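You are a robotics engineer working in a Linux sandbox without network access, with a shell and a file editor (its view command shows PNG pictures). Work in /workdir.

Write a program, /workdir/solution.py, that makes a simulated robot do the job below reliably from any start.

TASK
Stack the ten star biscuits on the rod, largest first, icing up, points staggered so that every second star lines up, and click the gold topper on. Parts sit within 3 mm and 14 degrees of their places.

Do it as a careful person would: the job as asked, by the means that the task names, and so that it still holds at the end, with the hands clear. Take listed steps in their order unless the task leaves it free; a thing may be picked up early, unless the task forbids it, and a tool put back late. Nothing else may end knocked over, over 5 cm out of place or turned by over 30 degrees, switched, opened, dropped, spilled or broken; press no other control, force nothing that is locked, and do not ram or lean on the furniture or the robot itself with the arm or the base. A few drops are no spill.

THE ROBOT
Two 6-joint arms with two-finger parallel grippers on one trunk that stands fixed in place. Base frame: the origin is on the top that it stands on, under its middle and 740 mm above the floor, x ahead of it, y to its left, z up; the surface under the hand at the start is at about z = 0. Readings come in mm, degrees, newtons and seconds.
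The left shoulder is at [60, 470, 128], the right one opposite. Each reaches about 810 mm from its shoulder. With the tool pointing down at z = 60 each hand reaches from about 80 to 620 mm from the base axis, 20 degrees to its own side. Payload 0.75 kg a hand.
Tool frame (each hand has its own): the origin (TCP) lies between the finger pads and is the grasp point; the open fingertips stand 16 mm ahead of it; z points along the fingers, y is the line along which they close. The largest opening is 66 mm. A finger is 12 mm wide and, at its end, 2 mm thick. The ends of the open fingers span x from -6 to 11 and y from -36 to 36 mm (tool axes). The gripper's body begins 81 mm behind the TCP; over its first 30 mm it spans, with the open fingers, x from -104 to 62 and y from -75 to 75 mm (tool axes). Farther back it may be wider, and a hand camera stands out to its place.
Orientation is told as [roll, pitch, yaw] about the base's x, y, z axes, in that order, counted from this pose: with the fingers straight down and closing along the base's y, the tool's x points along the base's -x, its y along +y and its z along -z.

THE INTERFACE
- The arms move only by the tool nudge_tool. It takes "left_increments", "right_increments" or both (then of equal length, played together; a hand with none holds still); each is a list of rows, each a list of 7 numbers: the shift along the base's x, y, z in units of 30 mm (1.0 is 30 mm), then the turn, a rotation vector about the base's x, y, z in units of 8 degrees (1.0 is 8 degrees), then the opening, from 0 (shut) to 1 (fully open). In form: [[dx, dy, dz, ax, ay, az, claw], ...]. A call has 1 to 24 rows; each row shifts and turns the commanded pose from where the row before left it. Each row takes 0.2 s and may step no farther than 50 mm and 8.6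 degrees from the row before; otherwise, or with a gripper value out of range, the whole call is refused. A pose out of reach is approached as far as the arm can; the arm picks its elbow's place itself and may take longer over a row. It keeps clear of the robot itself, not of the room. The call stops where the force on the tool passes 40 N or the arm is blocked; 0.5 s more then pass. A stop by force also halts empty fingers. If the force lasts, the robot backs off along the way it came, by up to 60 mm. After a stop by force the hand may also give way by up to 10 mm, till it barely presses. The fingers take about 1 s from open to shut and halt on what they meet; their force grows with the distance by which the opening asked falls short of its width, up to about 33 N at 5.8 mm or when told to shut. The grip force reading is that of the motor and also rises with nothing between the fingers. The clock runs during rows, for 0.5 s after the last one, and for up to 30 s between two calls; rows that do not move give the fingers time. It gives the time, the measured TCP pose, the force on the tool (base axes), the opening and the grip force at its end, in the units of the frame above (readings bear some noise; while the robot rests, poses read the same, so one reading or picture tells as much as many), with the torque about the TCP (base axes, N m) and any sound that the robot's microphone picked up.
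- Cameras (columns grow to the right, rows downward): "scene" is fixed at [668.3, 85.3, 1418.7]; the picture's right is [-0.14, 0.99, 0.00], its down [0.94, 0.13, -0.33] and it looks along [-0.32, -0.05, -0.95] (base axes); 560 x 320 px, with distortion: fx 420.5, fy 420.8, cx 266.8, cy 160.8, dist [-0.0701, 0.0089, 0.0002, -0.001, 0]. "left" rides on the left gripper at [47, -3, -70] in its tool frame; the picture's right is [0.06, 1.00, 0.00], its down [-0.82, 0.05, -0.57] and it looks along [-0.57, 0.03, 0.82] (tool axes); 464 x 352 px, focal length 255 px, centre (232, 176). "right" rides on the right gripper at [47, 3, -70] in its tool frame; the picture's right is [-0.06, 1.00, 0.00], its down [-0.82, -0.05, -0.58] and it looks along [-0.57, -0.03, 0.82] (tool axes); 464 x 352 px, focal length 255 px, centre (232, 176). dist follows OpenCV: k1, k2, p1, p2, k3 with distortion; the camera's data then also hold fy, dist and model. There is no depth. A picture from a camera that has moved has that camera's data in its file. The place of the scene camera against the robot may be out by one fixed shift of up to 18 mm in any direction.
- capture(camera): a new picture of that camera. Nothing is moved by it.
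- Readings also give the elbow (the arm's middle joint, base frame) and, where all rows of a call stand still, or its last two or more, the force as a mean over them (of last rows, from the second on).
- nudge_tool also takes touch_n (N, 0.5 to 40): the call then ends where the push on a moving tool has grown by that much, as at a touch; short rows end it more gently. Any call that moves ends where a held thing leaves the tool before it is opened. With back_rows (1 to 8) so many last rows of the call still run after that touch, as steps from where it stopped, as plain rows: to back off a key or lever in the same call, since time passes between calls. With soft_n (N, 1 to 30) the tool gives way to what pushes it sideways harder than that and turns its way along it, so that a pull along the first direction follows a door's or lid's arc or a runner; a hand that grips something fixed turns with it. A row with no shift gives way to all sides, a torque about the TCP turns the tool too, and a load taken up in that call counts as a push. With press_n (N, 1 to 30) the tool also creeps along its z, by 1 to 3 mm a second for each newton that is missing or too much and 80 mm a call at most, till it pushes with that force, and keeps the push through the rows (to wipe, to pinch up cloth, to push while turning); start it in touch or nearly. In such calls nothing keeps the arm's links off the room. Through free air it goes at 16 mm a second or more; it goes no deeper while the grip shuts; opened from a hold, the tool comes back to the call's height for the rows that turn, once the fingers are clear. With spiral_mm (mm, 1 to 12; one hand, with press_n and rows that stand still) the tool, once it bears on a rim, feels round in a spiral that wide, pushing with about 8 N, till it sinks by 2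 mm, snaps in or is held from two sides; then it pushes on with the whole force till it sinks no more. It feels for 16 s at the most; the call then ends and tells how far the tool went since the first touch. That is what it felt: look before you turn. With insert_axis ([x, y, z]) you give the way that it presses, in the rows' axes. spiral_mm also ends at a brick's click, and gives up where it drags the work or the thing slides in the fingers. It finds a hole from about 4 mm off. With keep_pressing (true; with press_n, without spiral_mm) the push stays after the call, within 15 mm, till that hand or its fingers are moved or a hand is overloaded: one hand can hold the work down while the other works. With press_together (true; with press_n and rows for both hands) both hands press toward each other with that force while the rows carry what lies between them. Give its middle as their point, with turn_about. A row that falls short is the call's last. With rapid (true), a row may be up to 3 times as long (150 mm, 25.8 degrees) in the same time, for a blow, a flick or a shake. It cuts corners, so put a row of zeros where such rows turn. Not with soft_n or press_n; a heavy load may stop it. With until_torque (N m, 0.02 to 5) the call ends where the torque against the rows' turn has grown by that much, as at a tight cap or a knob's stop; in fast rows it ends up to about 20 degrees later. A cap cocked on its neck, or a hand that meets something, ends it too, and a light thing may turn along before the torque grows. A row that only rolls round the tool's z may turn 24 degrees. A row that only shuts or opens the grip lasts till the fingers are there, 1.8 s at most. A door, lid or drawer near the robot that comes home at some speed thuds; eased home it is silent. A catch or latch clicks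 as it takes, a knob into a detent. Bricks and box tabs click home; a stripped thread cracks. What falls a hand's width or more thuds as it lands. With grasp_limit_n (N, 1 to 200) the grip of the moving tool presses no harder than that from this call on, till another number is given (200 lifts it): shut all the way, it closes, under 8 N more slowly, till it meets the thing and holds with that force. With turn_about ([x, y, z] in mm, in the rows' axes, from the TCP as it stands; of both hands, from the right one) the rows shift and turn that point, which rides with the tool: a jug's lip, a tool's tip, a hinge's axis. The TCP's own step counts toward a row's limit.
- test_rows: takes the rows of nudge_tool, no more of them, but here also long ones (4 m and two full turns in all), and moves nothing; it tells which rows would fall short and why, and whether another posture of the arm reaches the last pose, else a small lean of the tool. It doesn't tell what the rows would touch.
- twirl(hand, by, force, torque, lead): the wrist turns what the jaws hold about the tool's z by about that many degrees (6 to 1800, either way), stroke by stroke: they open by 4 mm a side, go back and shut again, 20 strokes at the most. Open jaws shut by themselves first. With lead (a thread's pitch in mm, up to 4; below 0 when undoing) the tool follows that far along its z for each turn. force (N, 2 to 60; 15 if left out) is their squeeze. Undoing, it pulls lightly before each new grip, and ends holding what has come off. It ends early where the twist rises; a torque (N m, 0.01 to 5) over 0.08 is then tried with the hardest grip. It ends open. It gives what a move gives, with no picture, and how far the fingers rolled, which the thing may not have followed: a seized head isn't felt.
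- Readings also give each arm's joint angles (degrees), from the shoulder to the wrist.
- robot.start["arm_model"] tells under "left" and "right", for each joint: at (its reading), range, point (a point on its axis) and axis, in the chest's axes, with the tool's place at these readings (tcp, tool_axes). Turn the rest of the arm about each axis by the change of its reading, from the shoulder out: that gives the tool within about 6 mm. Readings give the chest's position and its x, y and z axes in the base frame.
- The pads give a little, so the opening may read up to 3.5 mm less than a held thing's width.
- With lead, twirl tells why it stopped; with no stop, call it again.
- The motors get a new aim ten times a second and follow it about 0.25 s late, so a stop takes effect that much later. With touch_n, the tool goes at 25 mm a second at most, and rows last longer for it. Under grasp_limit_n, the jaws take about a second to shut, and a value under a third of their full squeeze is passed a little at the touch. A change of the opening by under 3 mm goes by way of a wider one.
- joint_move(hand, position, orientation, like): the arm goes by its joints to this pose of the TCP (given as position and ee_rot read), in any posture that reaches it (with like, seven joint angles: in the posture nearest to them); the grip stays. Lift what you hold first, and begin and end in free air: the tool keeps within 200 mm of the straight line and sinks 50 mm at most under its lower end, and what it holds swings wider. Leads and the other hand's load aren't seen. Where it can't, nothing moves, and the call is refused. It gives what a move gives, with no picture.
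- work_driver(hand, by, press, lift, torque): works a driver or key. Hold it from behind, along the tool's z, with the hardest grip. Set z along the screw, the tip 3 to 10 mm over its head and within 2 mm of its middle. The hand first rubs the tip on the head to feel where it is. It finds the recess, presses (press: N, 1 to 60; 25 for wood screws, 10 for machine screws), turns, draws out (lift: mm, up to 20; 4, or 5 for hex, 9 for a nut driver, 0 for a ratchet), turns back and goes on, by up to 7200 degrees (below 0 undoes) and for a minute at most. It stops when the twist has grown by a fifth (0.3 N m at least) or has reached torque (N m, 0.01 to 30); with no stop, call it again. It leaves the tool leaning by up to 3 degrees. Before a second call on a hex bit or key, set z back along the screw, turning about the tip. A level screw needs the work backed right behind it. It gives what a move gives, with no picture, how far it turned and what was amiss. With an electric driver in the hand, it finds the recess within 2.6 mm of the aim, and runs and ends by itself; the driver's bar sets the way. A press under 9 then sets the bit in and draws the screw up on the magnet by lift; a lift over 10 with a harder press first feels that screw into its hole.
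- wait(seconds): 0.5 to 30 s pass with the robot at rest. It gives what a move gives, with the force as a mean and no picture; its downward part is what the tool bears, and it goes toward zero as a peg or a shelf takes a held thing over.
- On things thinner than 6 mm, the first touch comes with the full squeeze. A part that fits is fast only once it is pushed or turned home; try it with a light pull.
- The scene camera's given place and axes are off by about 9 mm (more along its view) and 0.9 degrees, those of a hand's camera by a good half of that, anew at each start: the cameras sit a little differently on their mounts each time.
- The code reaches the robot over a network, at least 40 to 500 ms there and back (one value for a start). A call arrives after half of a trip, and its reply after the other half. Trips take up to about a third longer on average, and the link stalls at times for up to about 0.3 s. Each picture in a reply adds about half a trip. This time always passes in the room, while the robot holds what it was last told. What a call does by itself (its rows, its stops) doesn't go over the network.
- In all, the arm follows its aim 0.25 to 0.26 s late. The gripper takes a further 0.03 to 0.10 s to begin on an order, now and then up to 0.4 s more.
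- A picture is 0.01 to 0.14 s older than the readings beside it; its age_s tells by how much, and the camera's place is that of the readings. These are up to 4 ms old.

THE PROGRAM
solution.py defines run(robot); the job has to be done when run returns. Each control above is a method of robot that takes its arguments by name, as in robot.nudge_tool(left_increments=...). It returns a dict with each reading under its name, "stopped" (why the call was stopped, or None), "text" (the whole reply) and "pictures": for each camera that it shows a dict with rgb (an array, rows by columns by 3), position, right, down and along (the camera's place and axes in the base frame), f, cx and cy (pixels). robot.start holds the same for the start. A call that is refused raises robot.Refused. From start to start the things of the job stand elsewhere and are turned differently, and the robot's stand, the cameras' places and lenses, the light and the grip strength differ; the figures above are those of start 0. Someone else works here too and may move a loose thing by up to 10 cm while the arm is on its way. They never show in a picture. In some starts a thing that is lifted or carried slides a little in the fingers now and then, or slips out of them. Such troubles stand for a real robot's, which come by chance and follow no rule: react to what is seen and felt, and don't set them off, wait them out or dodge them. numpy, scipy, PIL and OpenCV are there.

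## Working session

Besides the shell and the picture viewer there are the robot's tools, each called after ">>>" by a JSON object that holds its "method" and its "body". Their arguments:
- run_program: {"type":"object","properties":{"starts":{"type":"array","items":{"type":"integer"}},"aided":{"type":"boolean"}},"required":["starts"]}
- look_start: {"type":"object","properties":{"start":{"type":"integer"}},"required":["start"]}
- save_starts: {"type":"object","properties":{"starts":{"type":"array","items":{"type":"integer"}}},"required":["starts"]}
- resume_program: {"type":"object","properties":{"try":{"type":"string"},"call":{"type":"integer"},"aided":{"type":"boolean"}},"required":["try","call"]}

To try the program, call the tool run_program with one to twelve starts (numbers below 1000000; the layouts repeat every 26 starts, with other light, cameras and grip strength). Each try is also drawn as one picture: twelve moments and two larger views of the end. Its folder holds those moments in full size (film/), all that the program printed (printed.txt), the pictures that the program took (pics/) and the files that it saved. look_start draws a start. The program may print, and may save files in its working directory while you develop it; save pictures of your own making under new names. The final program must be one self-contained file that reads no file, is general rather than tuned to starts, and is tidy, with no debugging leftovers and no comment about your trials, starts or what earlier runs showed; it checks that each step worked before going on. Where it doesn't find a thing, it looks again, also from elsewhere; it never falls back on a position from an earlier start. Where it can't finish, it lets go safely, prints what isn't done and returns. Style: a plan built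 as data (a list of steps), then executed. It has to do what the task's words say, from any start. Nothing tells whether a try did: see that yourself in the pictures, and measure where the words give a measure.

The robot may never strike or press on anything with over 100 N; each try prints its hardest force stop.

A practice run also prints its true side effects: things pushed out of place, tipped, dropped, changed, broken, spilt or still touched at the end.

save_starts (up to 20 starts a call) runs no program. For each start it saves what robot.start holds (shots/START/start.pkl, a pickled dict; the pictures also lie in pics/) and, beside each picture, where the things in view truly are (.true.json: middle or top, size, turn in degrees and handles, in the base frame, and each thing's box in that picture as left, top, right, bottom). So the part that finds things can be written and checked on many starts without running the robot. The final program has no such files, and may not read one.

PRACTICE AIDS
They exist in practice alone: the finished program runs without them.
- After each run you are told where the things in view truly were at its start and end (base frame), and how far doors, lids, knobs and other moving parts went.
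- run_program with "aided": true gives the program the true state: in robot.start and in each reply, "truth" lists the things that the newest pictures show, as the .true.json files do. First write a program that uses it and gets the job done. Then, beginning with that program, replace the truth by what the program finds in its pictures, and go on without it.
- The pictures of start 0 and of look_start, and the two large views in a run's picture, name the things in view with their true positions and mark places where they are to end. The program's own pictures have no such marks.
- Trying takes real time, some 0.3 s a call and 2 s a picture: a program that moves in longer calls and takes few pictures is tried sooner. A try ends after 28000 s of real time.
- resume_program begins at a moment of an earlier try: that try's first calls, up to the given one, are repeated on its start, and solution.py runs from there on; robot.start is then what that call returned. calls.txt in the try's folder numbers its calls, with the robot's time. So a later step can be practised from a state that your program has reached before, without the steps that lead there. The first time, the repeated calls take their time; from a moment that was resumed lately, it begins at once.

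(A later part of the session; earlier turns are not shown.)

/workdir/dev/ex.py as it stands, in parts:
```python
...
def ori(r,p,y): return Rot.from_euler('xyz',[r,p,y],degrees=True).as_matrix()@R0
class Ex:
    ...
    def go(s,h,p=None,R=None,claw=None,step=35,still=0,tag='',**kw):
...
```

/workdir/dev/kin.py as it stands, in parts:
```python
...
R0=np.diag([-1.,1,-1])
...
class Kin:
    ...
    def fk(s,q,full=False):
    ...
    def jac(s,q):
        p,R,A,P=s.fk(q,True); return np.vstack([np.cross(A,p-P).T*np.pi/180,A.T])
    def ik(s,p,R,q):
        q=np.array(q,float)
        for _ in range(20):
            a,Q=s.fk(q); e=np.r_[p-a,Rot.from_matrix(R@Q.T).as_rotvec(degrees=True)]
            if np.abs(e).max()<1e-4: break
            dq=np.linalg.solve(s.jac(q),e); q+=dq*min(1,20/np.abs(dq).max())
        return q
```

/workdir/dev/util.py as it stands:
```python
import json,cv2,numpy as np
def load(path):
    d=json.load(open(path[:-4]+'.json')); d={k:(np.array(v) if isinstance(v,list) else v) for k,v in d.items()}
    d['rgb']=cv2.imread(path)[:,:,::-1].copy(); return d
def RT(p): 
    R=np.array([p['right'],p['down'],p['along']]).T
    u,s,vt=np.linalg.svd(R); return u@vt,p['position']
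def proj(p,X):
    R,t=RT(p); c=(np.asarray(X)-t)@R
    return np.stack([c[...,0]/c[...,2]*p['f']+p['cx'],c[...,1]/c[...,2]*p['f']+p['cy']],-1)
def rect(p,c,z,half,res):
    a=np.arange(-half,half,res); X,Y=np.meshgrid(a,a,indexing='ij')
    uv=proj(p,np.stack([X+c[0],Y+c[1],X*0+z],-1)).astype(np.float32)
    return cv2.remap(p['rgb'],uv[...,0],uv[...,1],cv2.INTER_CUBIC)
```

```bash
cd /workdir; cat > solution.py <<'E'
import sys; sys.path.insert(0,'/workdir/dev')
from ex import *
from kin import Kin,J
def run(robot):
    e=Ex(robot); h='right'; k=Kin(robot.start,h); out=[]
    e.go('left',[330,350,250],ori(0,0,0))
    e.go(h,[430,-250,230],ori(0,0,30))
    r=e.go(h,[500,-200,170],ori(0,-24,31),still=3)
    qc=k.ik(*e.cmd[h],np.array(r[h+'_joint angles'])[J])
    def goq(q,**kw):
        r=e.go(h,*k.fk(q),**kw); out.append((q.copy(),r)); return r
    for j,(big,st) in enumerate([(1,.06),(3,.15),(2,.1),(2,.1),(2,.1),(2,.1)]):
        for s in (1,-1):
            qc[j]+=s*big; goq(qc)
            for i in range(8):
                qc[j]+=s*st; goq(qc)
            goq(qc,still=5)
    pickle.dump((robot.start,out),open('stairs.pkl','wb'))
    f=open('o.txt','w')
    r=e.go(h,[560,-180,40],ori(0,-24,31),still=3); print(r[h+'_position'],r[h+'_wrist_force'],file=f)
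    r=robot.nudge_tool(right_increments=[[0,0,-.1,0,0,0,1]]*20,touch_n=3); print(r['text'],file=f)
    for i in range(2):
        r=robot.nudge_tool(right_increments=[[0,0,0,0,0,0,1]]*2); print(r[h+'_position'],r[h+'_ee_rot'],r[h+'_wrist_force'],file=f)
    r=robot.nudge_tool(right_increments=[[0,0,.5,0,0,0,1]]*4); print(r[h+'_position'],r[h+'_ee_rot'],r[h+'_wrist_force'],file=f)
    r=robot.nudge_tool(right_increments=[[0,0,-.25,0,0,0,1]]*4); print(r[h+'_position'],r[h+'_ee_rot'],r[h+'_wrist_force'],file=f)
    r=robot.nudge_tool(right_increments=[[0,0,-.1,0,0,0,1]]*20,touch_n=6); print(r['stopped'],r[h+'_position'],r[h+'_ee_rot'],r[h+'_wrist_force'],file=f)
    r=robot.nudge_tool(right_increments=[[0,0,.5,0,0,0,1]]*4); print(r[h+'_position'],r[h+'_ee_rot'],r[h+'_wrist_force'],file=f)
    f.close()
E
```

```text
(no output)
```

>>> {"method": "run_program", "body": {"starts": [0,3]}}

```text
start 0: the program ran to its end; ended at 130 s after 131 calls; force stops 0; side effects: none; picture: runs/007_start0/film.png
truly, at the start (base frame, mm): biscuit tree stand middle [200.0, -87.0, 77.0], turned -86.0 degrees; iced star biscuit middle [484.0, -401.0, 6.0], turned 91.0 degrees; iced star biscuit middle [317.0, 77.0, 6.0], turned 42.0 degrees; iced star biscuit middle [341.0, 425.0, 6.0], turned -68.0 degrees; iced star biscuit middle [461.0, -251.0, 6.0], turned 82.0 degrees; iced star biscuit middle [315.0, 236.0, 6.0], turned -167.0 degrees; iced star biscuit middle [342.0, -280.0, 6.0], turned 93.0 degrees; iced star biscuit middle [522.0, -59.0, 6.0], turned 62.0 degrees; iced star biscuit middle [344.0, -176.0, 6.0], turned 177.0 degrees; iced star biscuit middle [419.0, -45.0, 6.0], turned -62.0 degrees; iced star biscuit middle [458.0, -142.0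, 6.0], turned 166.0 degrees; star topper middle [305.0, -42.0, 23.0], turned 88.0 degrees
truly, at the end (base frame, mm): biscuit tree stand middle [200.0, -87.0, 77.0], turned -86.0 degrees; iced star biscuit middle [484.0, -401.0, 6.0], turned 91.0 degrees; iced star biscuit middle [317.0, 77.0, 6.0], turned 42.0 degrees; iced star biscuit middle [341.0, 425.0, 6.0], turned -68.0 degrees; iced star biscuit middle [461.0, -251.0, 6.0], turned 82.0 degrees; iced star biscuit middle [315.0, 236.0, 6.0], turned -167.0 degrees; iced star biscuit middle [342.0, -280.0, 6.0], turned 93.0 degrees; iced star biscuit middle [522.0, -59.0, 6.0], turned 62.0 degrees; iced star biscuit middle [344.0, -176.0, 6.0], turned 177.0 degrees; iced star biscuit middle [419.0, -45.0, 6.0], turned -62.0 degrees; iced star biscuit middle [458.0, -142.0, 6.0], turned 166.0 degrees; star topper middle [305.0, -42.0, 23.0], turned 88.0 degrees

start 3: the program ran to its end; ended at 132 s after 131 calls; force stops 0; side effects: none; picture: runs/007_start3/film.png
truly, at the start (base frame, mm): biscuit tree stand middle [185.0, 23.0, 77.0], turned 35.0 degrees; iced star biscuit middle [116.0, -271.0, 6.0], turned -100.0 degrees; iced star biscuit middle [321.0, 460.0, 6.0], turned -76.0 degrees; iced star biscuit middle [446.0, 295.0, 6.0], turned -125.0 degrees; iced star biscuit middle [521.0, -113.0, 6.0], turned -3.0 degrees; iced star biscuit middle [265.0, 264.0, 6.0], turned -176.0 degrees; iced star biscuit middle [346.0, -169.0, 6.0], turned -139.0 degrees; iced star biscuit middle [512.0, 56.0, 6.0], turned 71.0 degrees; iced star biscuit middle [282.0, -407.0, 6.0], turned -112.0 degrees; iced star biscuit middle [400.0, -65.0, 6.0], turned -21.0 degrees;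 iced star biscuit middle [403.0, -312.0, 6.0], turned 47.0 degrees; star topper middle [256.0, -207.0, 23.0], turned -47.0 degrees
truly, at the end (base frame, mm): biscuit tree stand middle [185.0, 23.0, 77.0], turned 35.0 degrees; iced star biscuit middle [116.0, -271.0, 6.0], turned -100.0 degrees; iced star biscuit middle [321.0, 460.0, 6.0], turned -76.0 degrees; iced star biscuit middle [446.0, 295.0, 6.0], turned -125.0 degrees; iced star biscuit middle [522.0, -112.0, 6.0], turned -3.0 degrees; iced star biscuit middle [265.0, 264.0, 6.0], turned -176.0 degrees; iced star biscuit middle [346.0, -169.0, 6.0], turned -139.0 degrees; iced star biscuit middle [512.0, 56.0, 6.0], turned 71.0 degrees; iced star biscuit middle [282.0, -407.0, 6.0], turned -112.0 degrees; iced star biscuit middle [400.0, -65.0, 6.0], turned -21.0 degrees; iced star biscuit middle [403.0, -312.0, 6.0], turned 47.0 degrees; star topper middle [256.0, -207.0, 23.0], turned -47.0 degrees
```

```bash
cd /workdir; cat > tmp/t.py <<'E'
import sys,glob; sys.path.insert(0,'dev')
from ba import *
for d in sorted(glob.glob('runs/*/stairs.pkl')):
    st,out=pickle.load(open(d,'rb')); h='right'; k=Kin(st,h); print(d)
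    Q=[]
    for qc,r in out:
        q=np.array(r[h+'_joint angles'])[J]; Jm=k.jac(q); p,R=k.fk(q)
        e=np.r_[np.array(r[h+'_position'])-p,Rot.from_matrix(ori(*r[h+'_ee_rot'])@R.T).as_rotvec(degrees=True)]
        W=np.r_[[1/.1]*3,[1/.05]*3]; A=np.vstack([Jm*W[:,None],np.eye(6)/.04]); Q.append(q+np.linalg.lstsq(A,np.r_[e*W,np.zeros(6)],rcond=None)[0])
    Q=np.array(Q); C=np.array([o[0] for o in out])
    for j in range(6):
        for s in range(2): print(j,(C-Q)[j*20+s*10:j*20+s*10+10,j], 'others moved',np.round(Q[j*20+s*10+9]-Q[j*20+s*10],2))
E
python3 tmp/t.py; grep -v -E "^(left|chest)" runs/*start0/o.txt
```

```text
runs/007_start0/stairs.pkl
0 [0.49 0.48 0.43 0.43 0.48 0.54 0.59 0.54 0.59 0.33] others moved [ 0.64  0.15  0.12 -0.22 -0.06  0.12]
0 [0.01 0.18 0.15 0.1  0.1  0.07 0.1  0.06 0.12 0.14] others moved [-0.61  0.09  0.22  0.23 -0.09 -0.11]
1 [0.48 0.43 0.48 0.62 0.34 0.43 0.54 0.59 0.49 0.48] others moved [-0.03  1.2   0.24  0.01  0.04 -0.01]
1 [-1.71 -1.7  -1.73 -1.69 -1.8  -1.67 -1.69 -1.83 -1.92 -1.84] others moved [-0.02 -1.07 -0.22  0.11  0.51 -0.09]
2 [0.42 0.5  0.41 0.2  0.32 0.3  0.32 0.21 0.29 0.24] others moved [-0.02 -0.26  0.97  0.02 -0.2  -0.01]
2 [-0.18  0.11  0.03  0.02 -0.1  -0.18 -0.16 -0.19 -0.28 -0.2 ] others moved [-0.   -0.19 -0.79  0.08 -0.2   0.08]
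3 [-0.12 -0.09 -0.42 -0.32 -0.22 -0.61 -0.51 -0.41 -0.31 -0.31] others moved [ 0.02 -0.15 -0.11  0.99 -0.01  0.02]
3 [-0.79 -0.7  -0.8  -0.6  -0.7  -0.8  -0.6  -0.7  -0.8  -0.8 ] others moved [ 0.   -0.13 -0.02 -0.79  0.03 -0.02]
4 [-0.43 -0.42 -0.33 -0.46 -0.57 -0.46 -1.28 -0.86 -0.87 -0.85] others moved [ 0.01 -0.13  0.03  0.07  1.22 -0.01]
4 [-1.1  -1.17 -1.27 -1.37 -1.26 -1.33 -1.28 -1.28 -1.39 -1.4 ] others moved [ 0.01 -0.09 -0.1   0.04 -0.5   0.03]
5 [0.9  0.69 0.78 0.88 0.98 0.68 0.78 0.88 1.   1.  ] others moved [ 0.01 -0.08  0.04 -0.09 -0.03  0.7 ]
5 [0.21 0.11 0.01 0.2  0.1  0.32 0.22 0.12 0.38 0.37] others moved [ 0.01  0.   -0.11  0.02  0.17 -0.97]
runs/007_start3/stairs.pkl
0 [0.46 0.41 0.34 0.4  0.42 0.48 0.45 0.5  0.46 0.45] others moved [ 0.49  0.14  0.01  0.09  0.19 -0.02]
0 [0.05 0.18 0.17 0.22 0.16 0.26 0.23 0.3  0.25 0.25] others moved [-0.68  0.06  0.15 -0.13 -0.12  0.29]
1 [0.6  0.64 0.55 0.69 0.55 0.53 0.66 0.73 0.55 0.48] others moved [-0.02  1.31  0.04  0.02  0.23 -0.07]
1 [-1.51 -1.41 -1.52 -1.67 -1.72 -1.83 -1.53 -1.66 -1.8  -1.71] others moved [-0.05 -1.   -0.17 -0.06  0.04 -0.01]
2 [0.62 0.49 0.42 0.17 0.04 0.15 0.23 0.33 0.44 0.36] others moved [-0.04 -0.25  1.07  0.07 -0.01 -0.03]
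2 [-0.25 -0.01 -0.06 -0.08 -0.06 -0.01 -0.06  0.05 -0.03  0.03] others moved [ 0.07 -0.15 -1.08 -0.21  0.23  0.13]
3 [-0.39 -0.4  -0.3  -0.69 -0.61 -0.51 -0.41 -0.3  -0.8  -0.83] others moved [ 0.07 -0.18  0.08  1.24 -0.27 -0.08]
3 [-0.7  -0.71 -0.8  -0.9  -0.61 -0.71 -0.81 -0.91 -0.61 -0.61] others moved [ 0.05 -0.15 -0.05 -0.89  0.02  0.02]
4 [-0.98 -0.98 -0.89 -0.76 -0.96 -0.86 -0.77 -0.96 -0.97 -0.98] others moved [ 0.03 -0.11  0.   -0.02  0.81  0.04]
4 [-1.68 -1.36 -1.37 -1.47 -1.56 -1.66 -1.21 -1.31 -1.38 -1.38] others moved [-0.01 -0.09 -0.09  0.13 -1.1   0.04]
5 [1.1  1.2  0.8  0.9  1.   1.1  1.   1.03 1.12 1.09] others moved [-0.01 -0.02 -0.02 -0.01 -0.1   0.81]
5 [0.48 0.42 0.32 0.81 0.71 0.61 0.51 0.88 0.71 0.71] others moved [ 0.   -0.06  0.01  0.1  -0.22 -1.03]
[553.5, -183.3, 39.7] [-13.9, -7.1, 2.0]
clock: 118.8
right_position: [554.2, -183.1, 35.0]
right_ee_rot: [0.3, -22.7, 31.2]
right_wrist_force: [-7.2, -3.5, -2.7]
right_moment: [0.06, -0.22, 0.0]
right_gripper_width: 65.7
right_grip_force: 0.0
right_joint angles: [29.9, 34.8, 0.0, 79.0, 1.2, 43.6, -2.1]
right_elbow: [249.9, -361.1, 341.6]
right joints allow a turn about the tool's z of: [170.0, -170.0]
stopped in row 4 (right hand): the force on the tool changed by as much as was asked; the commanded pose now lies on the row's line, as far along as the tool got
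[554.3, -183.1, 35.2] [0.3, -22.7, 31.2] [-6.2, -2.8, -2.5]
[554.5, -183.0, 35.4] [0.3, -22.7, 31.2] [-5.6, -3.7, -2.6]
[553.9, -182.3, 79.9] [0.4, -21.2, 31.4] [-2.2, -0.1, -6.8]
[556.5, -181.2, 70.8] [0.3, -23.2, 31.3] [7.9, 4.9, 1.9]
stopped in row 20 (right hand): the force on the tool changed by as much as was asked; the commanded pose now lies on the row's line, as far along as the tool got [558.0, -181.2, 21.5] [0.2, -24.0, 31.0] [-1.5, -1.4, 1.3]
[556.2, -181.7, 62.1] [0.2, -22.2, 31.2] [-1.0, -0.9, -8.1]
```

```bash
cd /workdir; cat > solution.py <<'E'
import sys; sys.path.insert(0,'/workdir/dev')
from ex import *
from kin import Kin,J
def run(robot):
    e=Ex(robot); h='right'; k=Kin(robot.start,h); rng=np.random.default_rng(0)
    f=open('o.txt','w'); np.set_printoptions(precision=2,suppress=True)
    e.go('left',[330,350,250],ori(0,0,0))
    e.go(h,[430,-250,230],ori(0,0,30))
    P=np.array([500,-200,170.]); R=ori(0,-24,31); B=Rot.from_euler('z',-31,degrees=True).as_matrix()
    r=e.go(h,P,R,still=3)
    q0=np.array(r[h+'_joint angles'])[J]
    def path(qs):
        rows=[]
        for q in qs:
            p,Q=k.fk(q); p0,Q0=e.cmd[h]
            rows.append(list((p-p0)/30)+list(Rot.from_matrix(Q@Q0.T).as_rotvec(degrees=True)/8)+[1]); e.cmd[h]=[p,Q]
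        return robot.nudge_tool(right_increments=rows)
    D=np.array([.2,1.07,.5,.2,.26,.2])
    for mode in ('down_fast','down_slow','joint_fast','joint_slow','dither'):
        E=[];E2=[]
        for i in range(8):
            T=P+np.r_[rng.uniform(-2,2,2),0]; q=k.ik(T,R,q0)
            if mode.startswith('down'):
                qu=k.ik(T+[0,0,30],R,q0); n=3 if mode=='down_fast' else 12
                path([qu,qu]); s=np.sign(q-qu); r=path([qu+(q-qu)*t+s*D for t in np.arange(1,n+1)/n])
            elif mode.startswith('joint'):
                s=np.array([1,1,1,1,-1,1]); qu=q-s*(D+np.array([1,1,1,1.5,1.5,1.5])); n=2 if mode=='joint_fast' else 10
                path([qu,qu]); r=path([q+s*D-s*(1-t) for t in np.arange(1,n+1)/n])
            else:
                path([q+rng.uniform(-2,2,6)]*2); r=path([q+(-1)**j*D*a for j,a in enumerate(np.linspace(2.5,.5,16))]+[q])
            E.append(B@(np.array(r[h+'_position'])-T)); r=robot.wait(seconds=2); E2.append(B@(np.array(r[h+'_position'])-T))
        E=np.array(E);E2=np.array(E2)
        print(mode,'mean',E.mean(0),'std',E.std(0,ddof=1),'creep',(E2-E).mean(0),(E2-E).std(0),file=f)
    f.close()
E
```

```text
(no output)
```

>>> {"method": "run_program", "body": {"starts": [3]}}

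```text
start 3: the program crashed; ended at 188 s after 101 calls; force stops 0; side effects: none; picture: runs/008_start3/film.png
truly, at the start (base frame, mm): biscuit tree stand middle [185.0, 23.0, 77.0], turned 35.0 degrees; iced star biscuit middle [116.0, -271.0, 6.0], turned -100.0 degrees; iced star biscuit middle [321.0, 460.0, 6.0], turned -76.0 degrees; iced star biscuit middle [446.0, 295.0, 6.0], turned -125.0 degrees; iced star biscuit middle [521.0, -113.0, 6.0], turned -3.0 degrees; iced star biscuit middle [265.0, 264.0, 6.0], turned -176.0 degrees; iced star biscuit middle [346.0, -169.0, 6.0], turned -139.0 degrees; iced star biscuit middle [512.0, 56.0, 6.0], turned 71.0 degrees; iced star biscuit middle [282.0, -407.0, 6.0], turned -112.0 degrees; iced star biscuit middle [400.0, -65.0, 6.0], turned -21.0 degrees; iced star biscuit middle [403.0, -312.0, 6.0], turned 47.0 degrees; star topper middle [256.0, -207.0, 23.0], turned -47.0 degrees
truly, at the end (base frame, mm): biscuit tree stand middle [185.0, 23.0, 77.0], turned 35.0 degrees; iced star biscuit middle [116.0, -271.0, 6.0], turned -100.0 degrees; iced star biscuit middle [321.0, 460.0, 6.0], turned -76.0 degrees; iced star biscuit middle [446.0, 295.0, 6.0], turned -125.0 degrees; iced star biscuit middle [521.0, -113.0, 6.0], turned -3.0 degrees; iced star biscuit middle [265.0, 264.0, 6.0], turned -176.0 degrees; iced star biscuit middle [346.0, -169.0, 6.0], turned -139.0 degrees; iced star biscuit middle [512.0, 56.0, 6.0], turned 71.0 degrees; iced star biscuit middle [282.0, -407.0, 6.0], turned -112.0 degrees; iced star biscuit middle [400.0, -65.0, 6.0], turned -21.0 degrees; iced star biscuit middle [403.0, -312.0, 6.0], turned 47.0 degrees; star topper middle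 [256.0, -207.0, 23.0], turned -47.0 degrees
Traceback (most recent call last):
  File "solution.py", line 30, in run
    path([q+rng.uniform(-2,2,6)]*2); r=path([q+(-1)**j*D*a for j,a in enumerate(np.linspace(2.5,.5,16))]+[q])
                                       ~~~~^^^^^^^^^^^^^^^^^^^^^^^^^^^^^^^^^^^^^^^^^^^^^^^^^^^^^^^^^^^^^^^^^^
  File "solution.py", line 17, in path
    return robot.nudge_tool(right_increments=rows)
           ~~~~~~~~~~~~~~~~^^^^^^^^^^^^^^^^^^^^^^^
Refused: row 2 steps farther than a row can; nothing moved
```

```bash
cd /workdir; cat $(ls -d runs/*start3 | tail -1)/o.txt
```

```text
down_fast mean [-2.93  0.62 -8.62] std [0.21 0.68 2.24] creep [-0.19  0.12 -1.  ] [0.17 0.13 0.24]
down_slow mean [-2.4   1.14 -9.01] std [0.49 0.28 2.11] creep [-0.26 -0.12 -0.81] [0.13 0.2  0.21]
joint_fast mean [-2.59  0.52 -6.24] std [0.69 0.8  1.04] creep [-0.3   0.33 -1.26] [0.16 0.2  0.27]
joint_slow mean [-2.34  0.72 -6.37] std [0.41 0.41 1.1 ] creep [-0.3   0.42 -1.05] [0.28 0.41 0.59]
```

```bash
cd /workdir
cat > tmp/t.py <<'E'
import sys; sys.path.insert(0,'dev')
from ba import *
def corners(gray):
    big=cv2.resize(gray.astype(np.float32),None,fx=4,fy=4,interpolation=cv2.INTER_CUBIC)
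    lo,hi=np.median(gray[220:300,:90]),np.percentile(gray[60:200,170:300],70)
    m=(big<lo*.45+hi*.55).astype(np.uint8); m=cv2.morphologyEx(m,cv2.MORPH_OPEN,np.ones((5,5)))
    cs=sorted(cv2.findContours(m,cv2.RETR_EXTERNAL,cv2.CHAIN_APPROX_NONE)[0],key=cv2.contourArea)[-2:]
    out=[]
    for c,s in zip(sorted(cs,key=lambda c:c[:,0,0].mean()),(1,-1)):
        c=(c[:,0]+.5)/4; c=c[(c[:,1]<260)&(np.abs(c[:,0]-232)<170)]
        b=c[np.argmax(s*c[:,0]-.05*c[:,1])]; near=c[np.hypot(*(c-b).T)<45]; a=near[np.argmax(s*near[:,0]*.6-near[:,1])]
        da,db=np.hypot(*(c-a).T),np.hypot(*(c-b).T); L=np.hypot(*(a-b))
        ls=[]
        for sel in ((da>4)&(da<35)&(db>L)&(c[:,1]<a[1]+.6*da),(da>3)&(db>3)&(da+db<L+2),(db>4)&(db<50)&(c[:,1]>b[1]+.7*db)):
            vx,vy,x,y=cv2.fitLine(c[sel].astype(np.float32),cv2.DIST_HUBER,0,.01,.01).ravel(); ls.append([vy,-vx,vx*y-vy*x])
        for l in(ls[0],ls[2]):
            p=np.cross(l,ls[1]); out.append(p[:2]/p[2])
    return np.array(out)
D=[]
for s in range(26):
    d=pickle.load(open(f'shots/{s}/start.pkl','rb'))
    for h in('left','right'):
        k=Kin(d,h); Rc,tc=RT(d['pictures'][h])
        try: c=corners(d['pictures'][h]['rgb'].mean(2))
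        except Exception as e: continue
        D.append((s,h,k.R0.T@Rc,(tc-k.p0)@k.R0,c,d[h+'_gripper_width']))
def model(g,w): return np.array([[g[0],-w/2-g[3],g[2]],[g[1],-w/2-g[4],g[5]],[g[0],w/2+g[3],g[2]],[g[1],w/2+g[4],g[5]]])
def r1(v,g,d):
    c=(model(g,d[5])-d[3]-v[:3])@Rot.from_rotvec(v[3:],degrees=True).as_matrix()@d[2]
    return np.r_[(c[:,:2]/c[:,2:]*254.6+[232,176]-d[4]).ravel()/.3,v[:3]/3,v[3:]/.3]
g=np.array([8.5,-2,17,0,0,17.])
for it in range(3):
    F=[least_squares(r1,np.zeros(6),args=(g,d)) for d in D]; cost=np.array([f.cost for f in F]); ok=cost<np.percentile(cost,70)
    DD=[d for d,o in zip(D,ok) if o]
    r=least_squares(lambda x:np.concatenate([r1(x[6+6*i:12+6*i],x[:6],d) for i,d in enumerate(DD)]+[(x[3:5]-0)/.3,[(x[2]-x[5])/.1]]),np.r_[g,np.concatenate([f.x for f,o in zip(F,ok) if o])],max_nfev=8); g=r.x[:6]; print(g,len(DD),np.sort(cost).round(0))
print(np.array([f.x for f,o in zip(F,ok) if o]).std(0)); print(D[1][:2],F[1].x,F[1].fun)
L=pickle.load(open('runs/005_start0/log.pkl','rb'))
for e in L:
    if e['kind']=='pic' and (e['c']=='left' or e['tag']=='claw'):
        h=e['c']; r=e['r']; Rc,tc=RT(e['pic']); R=ori(*r[h+'_ee_rot']); print(h,(tc-r[h+'_position'])@R,r[h+'_gripper_width'])
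        if e['tag']=='claw' and r[h+'_gripper_width']>5:
            c=corners(e['pic']['rgb'].mean(2)); print(r1(F[1].x,g,D[1][:4]+(c,r[h+'_gripper_width']))[:8]*.3)
E
time python3 tmp/t.py
```

```text
[11.44  1.26 15.87 -0.02 -0.36 15.78] 16 [    3.     3.     4.     5.     7.     8.     8.    15.    17.    23.    83.   163.   191.   443.   699.   713.  1991.  2655.  3843.  5163.  7341.  9546. 58582.]
[11.43  1.26 15.87 -0.02 -0.36 15.78] 16 [    4.     5.     5.     5.     7.     7.     8.    10.    16.    20.    68.   178.   180.   397.   657.   741.  1957.  2537.  3942.  5334.  7304.  9529. 58304.]
[11.43  1.26 15.87 -0.02 -0.36 15.78] 16 [    4.     5.     5.     5.     7.     7.     8.    10.    16.    20.    68.   178.   180.   397.   657.   741.  1957.  2537.  3942.  5334.  7304.  9529. 58304.]
[4.88 3.59 6.94 1.   0.45 1.28]
(2, 'left') [ -1.77  17.41  21.55  19.51  -0.27 -14.82] [ 40.02  26.3  -64.74  -6.46  -9.98  35.52  31.   -58.76  -0.59   5.8    7.18  65.03  -0.91 -49.41]
right [ 47.4    3.32 -70.18] 49.8Traceback (most recent call last):
  File "/workdir/tmp/t.py", line 42, in <module>
    c=corners(e['pic']['rgb'].mean(2)); print(r1(F[1].x,g,D[1][:4]+(c,r[h+'_gripper_width']))[:8]*.3)
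  File "/workdir/tmp/t.py", line 15, in corners
    vx,vy,x,y=cv2.fitLine(c[sel].astype(np.float32),cv2.DIST_HUBER,0,.01,.01).ravel(); ls.append([vy,-vx,vx*y-vy*x])
              ~~~~~~~~~~~^^^^^^^^^^^^^^^^^^^^^^^^^^^^^^^^^^^^^^^^^^^^^^^^^^^^
cv2.error: OpenCV(4.12.0) /io/opencv/modules/imgproc/src/linefit.cpp:50: error: (-215:Assertion failed) count > 0 in function 'fitLine2D_wods'


real	0m3.430s
user	0m4.069s
sys	0m0.275s
```

```bash
cd /workdir; mkdir -p src; cat > src/a_geometry.py <<'E'
"""Stack ten star biscuits on a rod, largest first and staggered, and click the topper on.

Lengths are in mm, angles in degrees and poses are 4x4 matrices in the base frame.
"""
from dataclasses import dataclass, field

import cv2
import numpy as np
from scipy import ndimage
from scipy.spatial.transform import Rotation

# The parts.  A star's frame sits under its hole, with x toward one of its points.
STARS = 10
THICK = 12.0
TIP_RADIUS = 61.0 - 4.4 * np.arange(STARS)
NOTCH_RADIUS = 31.8 - 2.31 * np.arange(STARS)
ICING_NOTCH = 30.14 - 2.31 * np.arange(STARS)
ICING_HOLE = 5.6
FLANK = np.radians(24.8)
BASE_RADIUS, BASE_TOP = 70.0, 12.0
ROD_RADIUS, ROD_TOP = 4.0, 153.0

# The hand, in its tool frame.
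OPENING = 66.0
HAND_DOWN = np.diag([-1.0, 1.0, -1.0])
TIP_FRONT = np.array([1.3, 0.0, 15.8])
TIP_BACK = np.array([11.4, 0.0, 15.8])
JOINTS = [0, 1, 3, 4, 5, 6]


# ---------------------------------------------------------------- geometry

def spin(vector):
    """Rotation matrices for rotation vectors given in degrees."""
    return Rotation.from_rotvec(vector, degrees=True).as_matrix()


def spin_of(matrix):
    return Rotation.from_matrix(matrix).as_rotvec(degrees=True)


def pose(position=(0, 0, 0), turn=None):
    result = np.eye(4)
    result[:3, 3] = position
    if turn is not None:
        result[:3, :3] = turn
    return result


def flat_pose(x, y, z, yaw):
    return pose((x, y, z), spin([0, 0, yaw]))


def shifted(frame, shift):
    return pose(shift) @ frame


def nudged(frame, change):
    """The frame shifted by change[:3] and turned about its origin by change[3:]."""
    return pose(frame[:3, 3] + change[:3], spin(change[3:]) @ frame[:3, :3])


def difference(goal, frame):
    return np.r_[goal[:3, 3] - frame[:3, 3], spin_of(goal[:3, :3] @ frame[:3, :3].T)]


def carry(frame, points):
    return np.asarray(points) @ frame[:3, :3].T + frame[:3, 3]


def hand_turn(heading, lean):
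    """Fingers down, then leant toward the heading, which is also the way the camera looks."""
    return spin([0, 0, heading]) @ spin([0, -lean, 0]) @ HAND_DOWN


def direction(angle):
    return np.array([np.cos(np.radians(angle)), np.sin(np.radians(angle)), 0.0])


def bearing(vector):
    return np.degrees(np.arctan2(vector[1], vector[0]))


def wrap(angle, period=360.0):
    return (angle + period / 2) % period - period / 2


def tilt_of(frame):
    return np.degrees(np.arccos(np.clip(frame[2, 2], -1, 1)))


def solve(residuals, start, scales=(3.0, 1.0), rounds=5):
    """Gauss-Newton fit.  `residuals` gives (data, priors); outliers in the data count less."""
    x = np.array(start, float)
    for scale in scales:
        for _ in range(rounds):
            data, priors = residuals(x)
            values = np.r_[data, priors]
            slopes = np.array([np.concatenate(residuals(x + step)) - values
                               for step in np.eye(len(x)) * 1e-4]).T / 1e-4
            weights = np.r_[1 / (1 + (data / scale) ** 2), np.ones(len(priors))]
            normal = slopes.T @ (slopes * weights[:, None]) + 1e-6 * np.eye(len(x))
            change = np.linalg.solve(normal, slopes.T @ (weights * values))
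            x -= change
            if np.abs(change).max() < 3e-3:
                break
    return x


class Chain:
    """One arm's six joints as the motors see them."""

    def __init__(self, model, chest):
        self.zero = np.array(model["at"])[JOINTS]
        self.limits = np.array(model["range"])[JOINTS]
        self.points = np.array(model["point"])[JOINTS] + chest
        axes = np.array(model["axis"])[JOINTS]
        self.axes = axes / np.linalg.norm(axes, axis=1)[:, None]
        self.cross = np.array([np.cross(np.eye(3), axis) for axis in self.axes])
        self.tool = pose(np.array(model["tcp"]) + chest,
                         Rotation.from_matrix(np.array(model["tool_axes"]).T).as_matrix())
        self.shoulder = self.points[1]
        self.upper = np.linalg.norm(self.points[2] - self.points[1])
        self.fore = np.linalg.norm(self.points[4] - self.points[2])
        self.wrist = carry(np.linalg.inv(self.tool), self.points[4])
        self.sense = np.sign(self.axes[0, 2])

    def links(self, angles):
        """How each link has moved from the model's posture; angles may be a stack of postures."""
        change = np.radians(np.asarray(angles) - self.zero)[..., None, None]
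        turns = np.eye(3) + np.sin(change) * self.cross + (1 - np.cos(change)) * (self.cross @ self.cross)
        moves = np.zeros(turns.shape[:-2] + (4, 4))
        moves[..., :3, :3] = turns
        moves[..., :3, 3] = self.points - (turns @ self.points[..., None])[..., 0]
        moves[..., 3, 3] = 1
        for joint in range(1, 6):
            moves[..., joint, :, :] = moves[..., joint - 1, :, :] @ moves[..., joint, :, :]
        return moves

    def forward(self, angles):
        return self.links(angles)[..., 5, :, :] @ self.tool

    def pivots(self, angles):
        """Each joint's axis and a point on it, and the tool's pose."""
        moves = self.links(angles)
        axes = (moves[..., :3, :3] @ self.axes[..., None])[..., 0]
        points = (moves[..., :3, :3] @ self.points[..., None])[..., 0] + moves[..., :3, 3]
        return axes, points, moves[..., 5, :, :] @ self.tool

    def jacobian(self, angles):
        axes, points, tool = self.pivots(angles)
        return np.vstack([np.radians(np.cross(axes, tool[:3, 3] - points)).T, axes.T])

    def load(self, angles):
        """The horizontal levers, in metres, by which the hand's weight bends each joint."""
        axes, points, tool = self.pivots(angles)
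        middle = (tool @ np.array([-15.0, 0.0, -100.0, 1.0]))[..., None, :3]
        return (np.cross(middle - points, [0, 0, -1e-3]) * axes).sum(-1)

    def refine(self, goal, angles):
        for _ in range(8):
            change = np.linalg.lstsq(self.jacobian(angles), difference(goal, self.forward(angles)), rcond=1e-4)[0]
            angles = angles + change * min(1.0, 15 / (np.abs(change).max() + 1e-9))
            if np.abs(change).max() < 1e-3:
                break
        return angles

    def bends(self, wrist):
        """Azimuth, the upper arm's elevation and the elbow's bend that put the wrist there."""
        reach = wrist - self.shoulder
        span = np.linalg.norm(reach)
        elbow = np.arccos((span ** 2 - self.upper ** 2 - self.fore ** 2) / (2 * self.upper * self.fore))
        rise = np.arcsin(reach[2] / span) + np.arcsin(self.fore * np.sin(elbow) / span)
        return np.array([self.sense * bearing(reach), -np.degrees(rise), np.degrees(elbow)])

    def inverse(self, goal):
        """The elbow-up posture for a tool pose, or None where there is none with room to spare."""
        wrist = carry(goal, self.wrist)
        span = np.linalg.norm(wrist - self.shoulder)
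        if not 130 < span < self.upper + self.fore - 8:
            return None
        angles = np.r_[self.zero[:3] + wrap(self.bends(wrist) - self.bends(self.points[4])), 0, 0, 0]
        axes, _, tool = self.pivots(angles)
        basis = np.array([axes[3], axes[4], np.cross(axes[3], axes[4])])
        rest = Rotation.from_matrix(basis @ goal[:3, :3] @ tool[:3, :3].T @ basis.T)
        angles[3:] = rest.as_euler("XYX", degrees=True) * [1, 1, np.sign(axes[5] @ axes[3])]
        angles = self.refine(goal, angles)
        inside = (angles > self.limits[:, 0] + 6) & (angles < self.limits[:, 1] - 6)
        return angles if inside.all() and angles[4] > 10 and abs(angles[3]) < 100 else None
E
cat > src/b_arm.py <<'E'


# ---------------------------------------------------------------- the arms

class Trouble(Exception):
    """A step did not go as planned and has to be tried anew."""


class Arm:
    """Moves one arm in true coordinates, allowing for its joints' offsets and friction."""

    SLACK = np.array([0.18, 1.0, 0.35, 0.15, 0.22, 0.2])    # half of each joint's dead band
    SPREAD = np.r_[[2.0] * 6, [2.0] * 3, [4.0] * 3, [0.4] * 3]    # of the calibration's values

    def __init__(self, robot, side):
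        self.robot, self.side = robot, side
        start = robot.start
        self.chain = Chain(start["arm_model"][side], np.array(start["chest position"]))
        self.lens = camera_pose(start["pictures"][side])
        self.lens = np.linalg.inv(self.chain.tool) @ self.lens
        self.calibration = np.zeros(15)    # joint offsets, joint flex, camera shift and turn
        self.lag = np.zeros(6)             # where the command lies in each joint's dead band
        self.claw = 1.0
        self.read(start)

    def read(self, reply):
        """Takes the joint angles from a reply, sharpened by its finer tool position."""
        side = self.side
        angles = np.array(reply[side + "_joint angles"])[JOINTS]
        turn = Rotation.from_euler("xyz", reply[side + "_ee_rot"], degrees=True).as_matrix() @ HAND_DOWN
        error = difference(pose(reply[side + "_position"], turn), self.chain.forward(angles))
        weights = np.r_[[8.0] * 3, [20.0] * 3]
        slopes = np.vstack([self.chain.jacobian(angles) * weights[:, None], 20 * np.eye(6)])
        self.angles = angles + np.linalg.lstsq(slopes, np.r_[error * weights, np.zeros(6)], rcond=None)[0]
        self.width = reply[side + "_gripper_width"]
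        self.force = np.array(reply[side + "_wrist_force"])
        self.reply = reply

    def bend(self, angles, calibration=None):
        """How far the joints truly are from their readings."""
        values = self.calibration if calibration is None else calibration
        return values[:6] + self.chain.load(angles) * [0, values[6], values[7], values[8], values[8], 0]

    def tool(self, angles=None, calibration=None):
        angles = self.angles if angles is None else angles
        return self.chain.forward(angles + self.bend(angles, calibration))

    def mount(self, calibration=None):
        return nudged(self.lens, (self.calibration if calibration is None else calibration)[9:])

    def posture(self, goal):
        """The readings at which the tool truly has this pose, or None."""
        angles = self.chain.inverse(goal)
        return None if angles is None else angles - self.bend(angles - self.bend(angles))

    def near_posture(self, goal):
        return self.chain.refine(goal, self.angles + self.bend(self.angles)) - self.bend(self.angles)

    def look(self):
        picture = self.robot.capture(camera=self.side)["pictures"][self.side]
        return View(self, picture, self.angles)

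    def send(self, rows, **options):
        """Plays rows and returns why they were stopped, or None."""
        for first in range(0, len(rows), 24):
            self.read(self.robot.nudge_tool(**{self.side + "_increments": rows[first:first + 24]}, **options))
            if self.reply["stopped"]:
                return self.reply["stopped"]
        return None

    def follow(self, postures, **options):
        """Runs through joint postures, one a row, leading each joint by its dead band."""
        before, lag = self.angles, self.lag.copy()
        aims = [before + lag]
        for earlier, angles in zip([before] + postures[:-1], postures):
            step = angles - earlier
            lag = np.clip(lag + step * np.maximum(1, self.SLACK / 0.03), -self.SLACK, self.SLACK)
            aims.append(angles + lag)
        frames = self.chain.forward(np.array(aims))
        rows = []
        for earlier, frame in zip(frames, frames[1:]):
            step = difference(frame, earlier)
            parts = int(max(np.linalg.norm(step[:3]) / 48, np.linalg.norm(step[3:]) / 8.4)) + 1
            rows += [[*(step[:3] / 30 / parts), *(step[3:] / 8 / parts), self.claw]] * parts
        stopped = self.send(rows, **options)
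        if stopped:
            self.lag = np.zeros(6)
            raise Trouble(f"the {self.side} arm was stopped: {stopped}")
        left = np.clip(aims[-1] - self.angles, -self.SLACK, self.SLACK)
        moved = np.abs(self.angles - before) > 0.1
        self.lag = np.where(moved, 0.7 * lag + 0.3 * left, left)

    def travel(self, *postures):
        """Goes through postures along straight lines in joint space, easing in and out."""
        corners = np.array([self.angles, *postures])
        lengths = []
        for earlier, later in zip(corners, corners[1:]):
            frames = self.chain.forward(np.linspace(earlier, later, 6))
            steps = np.array([difference(b, a) for a, b in zip(frames, frames[1:])])
            lengths.append(max(np.linalg.norm(steps[:, :3], axis=1).sum() / 36,
                               np.linalg.norm(steps[:, 3:], axis=1).sum() / 7.5, 1e-3))
        path = []
        for earlier, later, length in zip(corners, corners[1:], lengths):
            count = int(length) + 3
            pace = np.minimum(1, np.minimum(np.arange(count) + 1, count - np.arange(count)) / 2.5)
            path += [earlier + (later - earlier) * share for share in np.cumsum(pace) / pace.sum()]
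        self.follow(path)

    def glide(self, goal, pace=8.0, **options):
        """Moves the tool along a straight line, `pace` mm a row."""
        start = self.tool()
        step = difference(goal, start)
        count = int(max(np.linalg.norm(step[:3]) / pace, np.linalg.norm(step[3:]) / 4)) + 2
        self.follow([self.near_posture(nudged(start, step * share))
                     for share in np.arange(1, count + 1) / count], **options)

    def settle(self, goal, point, sideways=0.6, upright=1.5, tries=10):
        """Corrects until a point of the tool is where the goal puts it; True if it got there."""
        for attempt in range(tries + 1):
            tool = self.tool()
            error = np.r_[carry(goal, point) - carry(tool, point), difference(goal, tool)[3:]]
            if np.hypot(*error[:2]) < sideways and abs(error[2]) < upright and np.abs(error[3:]).max() < 1.5:
                return True
            if attempt == tries:
                return False
            slopes = self.chain.jacobian(self.angles)
            slopes[:3] += np.radians(np.cross(slopes[3:].T, tool[:3, :3] @ point)).T
            weights = np.array([3, 3, 0.3 if abs(error[2]) < upright else 2, 1, 1, 1])
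            free = np.ones(6, bool)
            while True:
                effort = np.diag([1.0, 3.0, 1.5, 1.5, 1.0, 1.0])
                change = np.zeros(6)
                change[free] = np.linalg.lstsq(np.vstack([slopes * weights[:, None], effort])[:, free],
                                               np.r_[error * weights, np.zeros(6)], rcond=None)[0]
                idle = free & (np.abs(change) < 0.04)
                if not idle.any() or idle.sum() == free.sum():
                    break
                free &= ~idle
            self.follow([self.angles + change * share for share in (0.5, 1.0)])

    def grip(self, width):
        """Sets the fingers' opening; 0 squeezes."""
        self.claw = float(np.clip(width / OPENING, 0, 1))
        self.send([[0, 0, 0, 0, 0, 0, self.claw]] * 2)
E
cat > src/c_vision.py <<'E'


# ---------------------------------------------------------------- pictures

def camera_pose(picture):
    axes = np.array([picture["right"], picture["down"], picture["along"]]).T
    return pose(picture["position"], Rotation.from_matrix(axes).as_matrix())


def sample(image, pixels):
    """Interpolates an image at pixel positions; NaN outside it."""
    return ndimage.map_coordinates(image, [pixels[..., 1] - 0.5, pixels[..., 0] - 0.5], order=1, cval=np.nan)


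class View:
    """A picture from a hand's camera with the posture at which it was taken."""

    def __init__(self, arm, picture, angles):
        self.arm, self.angles, self.width = arm, angles, arm.width
        self.rgb = picture["rgb"].astype(np.float32)
        self.focal, self.centre = picture["f"], np.array([picture["cx"], picture["cy"]])
        red, green, blue = np.moveaxis(self.rgb, -1, 0)
        self.vivid = green - 0.4 * red - 0.6 * blue    # near zero for wood, dough and all greys
        self.warmth = (red - blue) / (red + green + blue + 20)
        self.greener = green - red
        dark = (cv2.GaussianBlur(self.rgb.max(-1), (0, 0), 1) < 0.45 * np.percentile(self.rgb.max(-1), 80))
        labels, _ = ndimage.label(dark & (self.vivid < 12) & (np.abs(red - blue) < 25))
        self.fingers = ndimage.binary_dilation((np.bincount(labels.ravel()) > 3000)[labels] & (labels > 0),
                                               iterations=3)

    @property
    def tool(self):
        return self.arm.tool(self.angles)

    @property
    def camera(self):
        return self.tool @ self.arm.mount()

    def project(self, points, camera=None):
        local = carry(np.linalg.inv(self.camera if camera is None else camera), points)
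        return local[..., :2] / np.maximum(local[..., 2:], 1e-3) * self.focal + self.centre

    def rays(self, pixels):
        """Lines of sight in the camera's frame."""
        return np.c_[(pixels - self.centre) / self.focal, np.ones(len(pixels))]

    def cast(self, pixels, height, camera=None):
        """Where lines of sight meet a level plane, and the size of a pixel there."""
        camera = self.camera if camera is None else camera
        rays = self.rays(pixels) @ camera[:3, :3].T
        depth = (height - camera[2, 3]) / np.minimum(rays[:, 2], -1e-3)
        return camera[:3, 3] + rays * depth[:, None], np.abs(depth) / self.focal

    def outlines(self, mask, least):
        """Sub-pixel outlines of the vivid blobs in a mask, less what borders on the fingers."""
        labels, _ = ndimage.label(mask)
        for label, box in enumerate(ndimage.find_objects(labels), 1):
            box = tuple(slice(max(side.start - 4, 0), side.stop + 4) for side in box)
            blob, vivid = labels[box] == label, self.vivid[box]
            core = ndimage.binary_erosion(blob).astype(np.float32)
            if blob.sum() < least or not core.any():
                continue
            weight = cv2.GaussianBlur(core, (0, 0), 4)
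            level = vivid - cv2.GaussianBlur(vivid * core, (0, 0), 4) / (weight + 1e-6) / 2
            usable = ndimage.binary_dilation(blob, iterations=2) & (weight > 1e-3) & ~self.fingers[box]
            points = []
            for step, (a, b) in (((1, 0), (np.s_[:, :-1], np.s_[:, 1:])), ((0, 1), (np.s_[:-1], np.s_[1:]))):
                crossing = (level[a] * level[b] < 0) & usable[a] & usable[b]
                share = level[a][crossing] / (level[a][crossing] - level[b][crossing])
                points.append(np.argwhere(crossing)[:, ::-1] + np.outer(share, step))
            corner = np.array([box[1].start, box[0].start]) + 0.5
            yield np.vstack(points) + corner, np.argwhere(blob)[:, ::-1] + corner

    def icing(self):
        return self.outlines((self.vivid > 20) & (self.greener > 8), 70)

    def gold(self):
        return self.outlines((self.vivid > 28) & (self.greener < 0) & (self.warmth > 0.25), 50)


def icing_error(points, notch):
    """Signed distance of points in a star's frame from the nearest edge of its icing."""
    radius = np.hypot(points[:, 0], points[:, 1])
    angle = np.abs(wrap(np.arctan2(points[:, 1], points[:, 0]), 0.4 * np.pi))
    flank = radius * np.sin(angle + FLANK) - notch * np.sin(0.2 * np.pi + FLANK)
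    return np.where(radius < (ICING_HOLE + notch) / 2, radius - ICING_HOLE, flank)


def on_straight_edges(points, notch):
    """False near the points' ends, where the pearls sit."""
    return np.hypot(points[:, 0], points[:, 1]) < 2.0 * notch - 5.0


@dataclass
class Sighting:
    """A star as one picture shows it."""
    view: View
    outline: np.ndarray
    place: np.ndarray    # x, y, yaw and the radius of the icing's notches
    misfit: float
    share: float         # how much of the outline is seen


def fit_flat_star(view, outline, guesses, height=THICK):
    """Fits a level star to an outline, from the best of some guesses."""
    points, pixel = view.cast(outline[::max(1, len(outline) // 200)], height)

    def local(place):
        cos, sin = np.cos(np.radians(place[2])), np.sin(np.radians(place[2]))
        return (points[:, :2] - place[:2]) @ np.array([[cos, -sin], [sin, cos]])

    def cost(place):
        return np.minimum(np.abs(icing_error(local(place), place[3]) / pixel), 4).mean()

    place = min(guesses, key=cost)
    place = solve(lambda p: (icing_error(local(p), p[3]) / pixel, []), place, (3.0, 1.5))
    used = on_straight_edges(local(place), place[3])
    if used.sum() < 15:
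        return None
    place = solve(lambda p: ((icing_error(local(p), p[3]) / pixel)[used], []), place, (0.6,))
    errors = np.abs(icing_error(local(place), place[3]) / pixel)
    spots = local(place)[(errors < 1.5) & (np.hypot(*local(place).T) > 0.8 * place[3])]
    sectors = np.bincount((np.degrees(np.arctan2(spots[:, 1], spots[:, 0])) % 360 // 18).astype(int), minlength=20)
    return Sighting(view, outline, place, np.percentile(errors[used], 70), (sectors > 0).mean())


def flat_stars(view, height=THICK):
    """All stars that lie level in a picture and show most of their outline."""
    found = []
    for outline, area in view.icing():
        points, pixel = view.cast(area, height)
        if len(outline) < 30 or pixel.max() > 2.6:
            continue
        middle = points[:, :2].mean(0)
        size = np.sqrt(((points[:, :2] - middle) ** 2).sum(1).mean()) / 1.07
        guesses = [np.r_[middle + size * np.array([dx, dy]), yaw, size * scale]
                   for yaw in range(0, 72, 12) for scale in (0.95, 1.1)
                   for dx, dy in ((0, 0), (0.25, 0), (-0.25, 0), (0, 0.25), (0, -0.25))]
        star = fit_flat_star(view, outline, guesses, height)
        if star and star.misfit < 0.9 and star.share >= 0.7 and 7 < star.place[3] < 36:
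            found.append(star)
    return found
E
cat > dev/wrap.py <<'E'
"""dev harness: logs replies, builds main from src/*.py"""
import glob,pickle,time,types,sys,os
def source(): return ''.join(open(f).read() for f in sorted(glob.glob('/workdir/src/*.py')))
def build(save=False):
    m=types.ModuleType('main'); sys.modules['main']=m; s=source()
    path='/workdir/tmp/main_built.py'
    if save: path=os.path.abspath('main_built.py')
    open(path,'w').write(s); exec(compile(s,path,'exec'),m.__dict__); return m
class Logged:
    def __init__(s,robot): s._r=robot; s.start=robot.start; s.Refused=robot.Refused; s.n=0; s.f=open('replies.pkl','wb'); pickle.dump(('start',{},robot.start),s.f)
    def __getattr__(s,name):
        if name.startswith('__'): raise AttributeError(name)
        fn=getattr(s._r,name)
        def call(**kw):
            r=fn(**kw); s.n+=1; pickle.dump((name,kw,r),s.f); s.f.flush(); return r
        return call
    def __reduce__(s): return (str,('robot',))
def replies(d):
    f=open(d+'/replies.pkl','rb'); out=[]
    while True:
        try: out.append(pickle.load(f))
        except EOFError: return out
E
cat > tmp/t.py <<'E'
import sys,pickle,time; sys.path.insert(0,'dev')
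import wrap; m=wrap.build(); import numpy as np, types
np.set_printoptions(precision=2,suppress=True,linewidth=200)
d=pickle.load(open('shots/0/start.pkl','rb')); rb=types.SimpleNamespace(start=d); rng=np.random.default_rng(0)
for h in('left','right'):
    a=m.Arm(rb,h); print(a.angles,a.chain.forward(a.angles)[:3,3],d[h+'_position'])
    t=time.time()
    for i in range(8):
        q=rng.uniform([-30,-40,30,-60,20,-150],[100,50,150,60,110,150]); r=a.chain.inverse(a.chain.forward(q)); print(None if r is None else np.abs(r-q).max().round(4),end=' ')
    print(time.time()-t); t=time.time()
    for s in m.flat_stars(m.View(a,d['pictures'][h],a.angles)): print(s.place,s.misfit,s.share)
    print(time.time()-t)
E
python3 tmp/t.py
```

```text
[53.33 24.61 57.23  0.01 98.97 53.19] [342.76  90.55 218.98] [342.7, 90.6, 218.9]
0.0 0.0 0.0 0.0 0.0 0.0 0.0 0.0 0.013469457626342773
[316.    65.36  61.53  27.72] 0.09268908092587955 0.75
[306.63 228.89  -4.38  20.31] 0.13611926581187328 0.8
0.08591580390930176
[51.31 14.81 66.14 -0.01 99.82 51.18] [ 327.73 -135.95  250.44] [327.7, -136.0, 250.4]
0.0 0.0 0.0 0.0 0.0 0.0 0.0 0.0 0.012922286987304688
[ 352.48 -166.57   54.13   13.43] 0.16833495401924362 1.0
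[ 360.52 -270.16   42.18   18.02] 0.21915951492066843 1.0
[416.12 -38.9   32.27  11.33] 0.09875017012521418 0.7
[ 476.8  -236.95   31.18   23.02] 0.2831093771468411 1.0
[ 463.45 -127.83   44.06    9.43] 0.33364493271252144 1.0
[524.72 -44.93  11.77  16.31] 0.24279273912619978 1.0
0.13620543479919434
```

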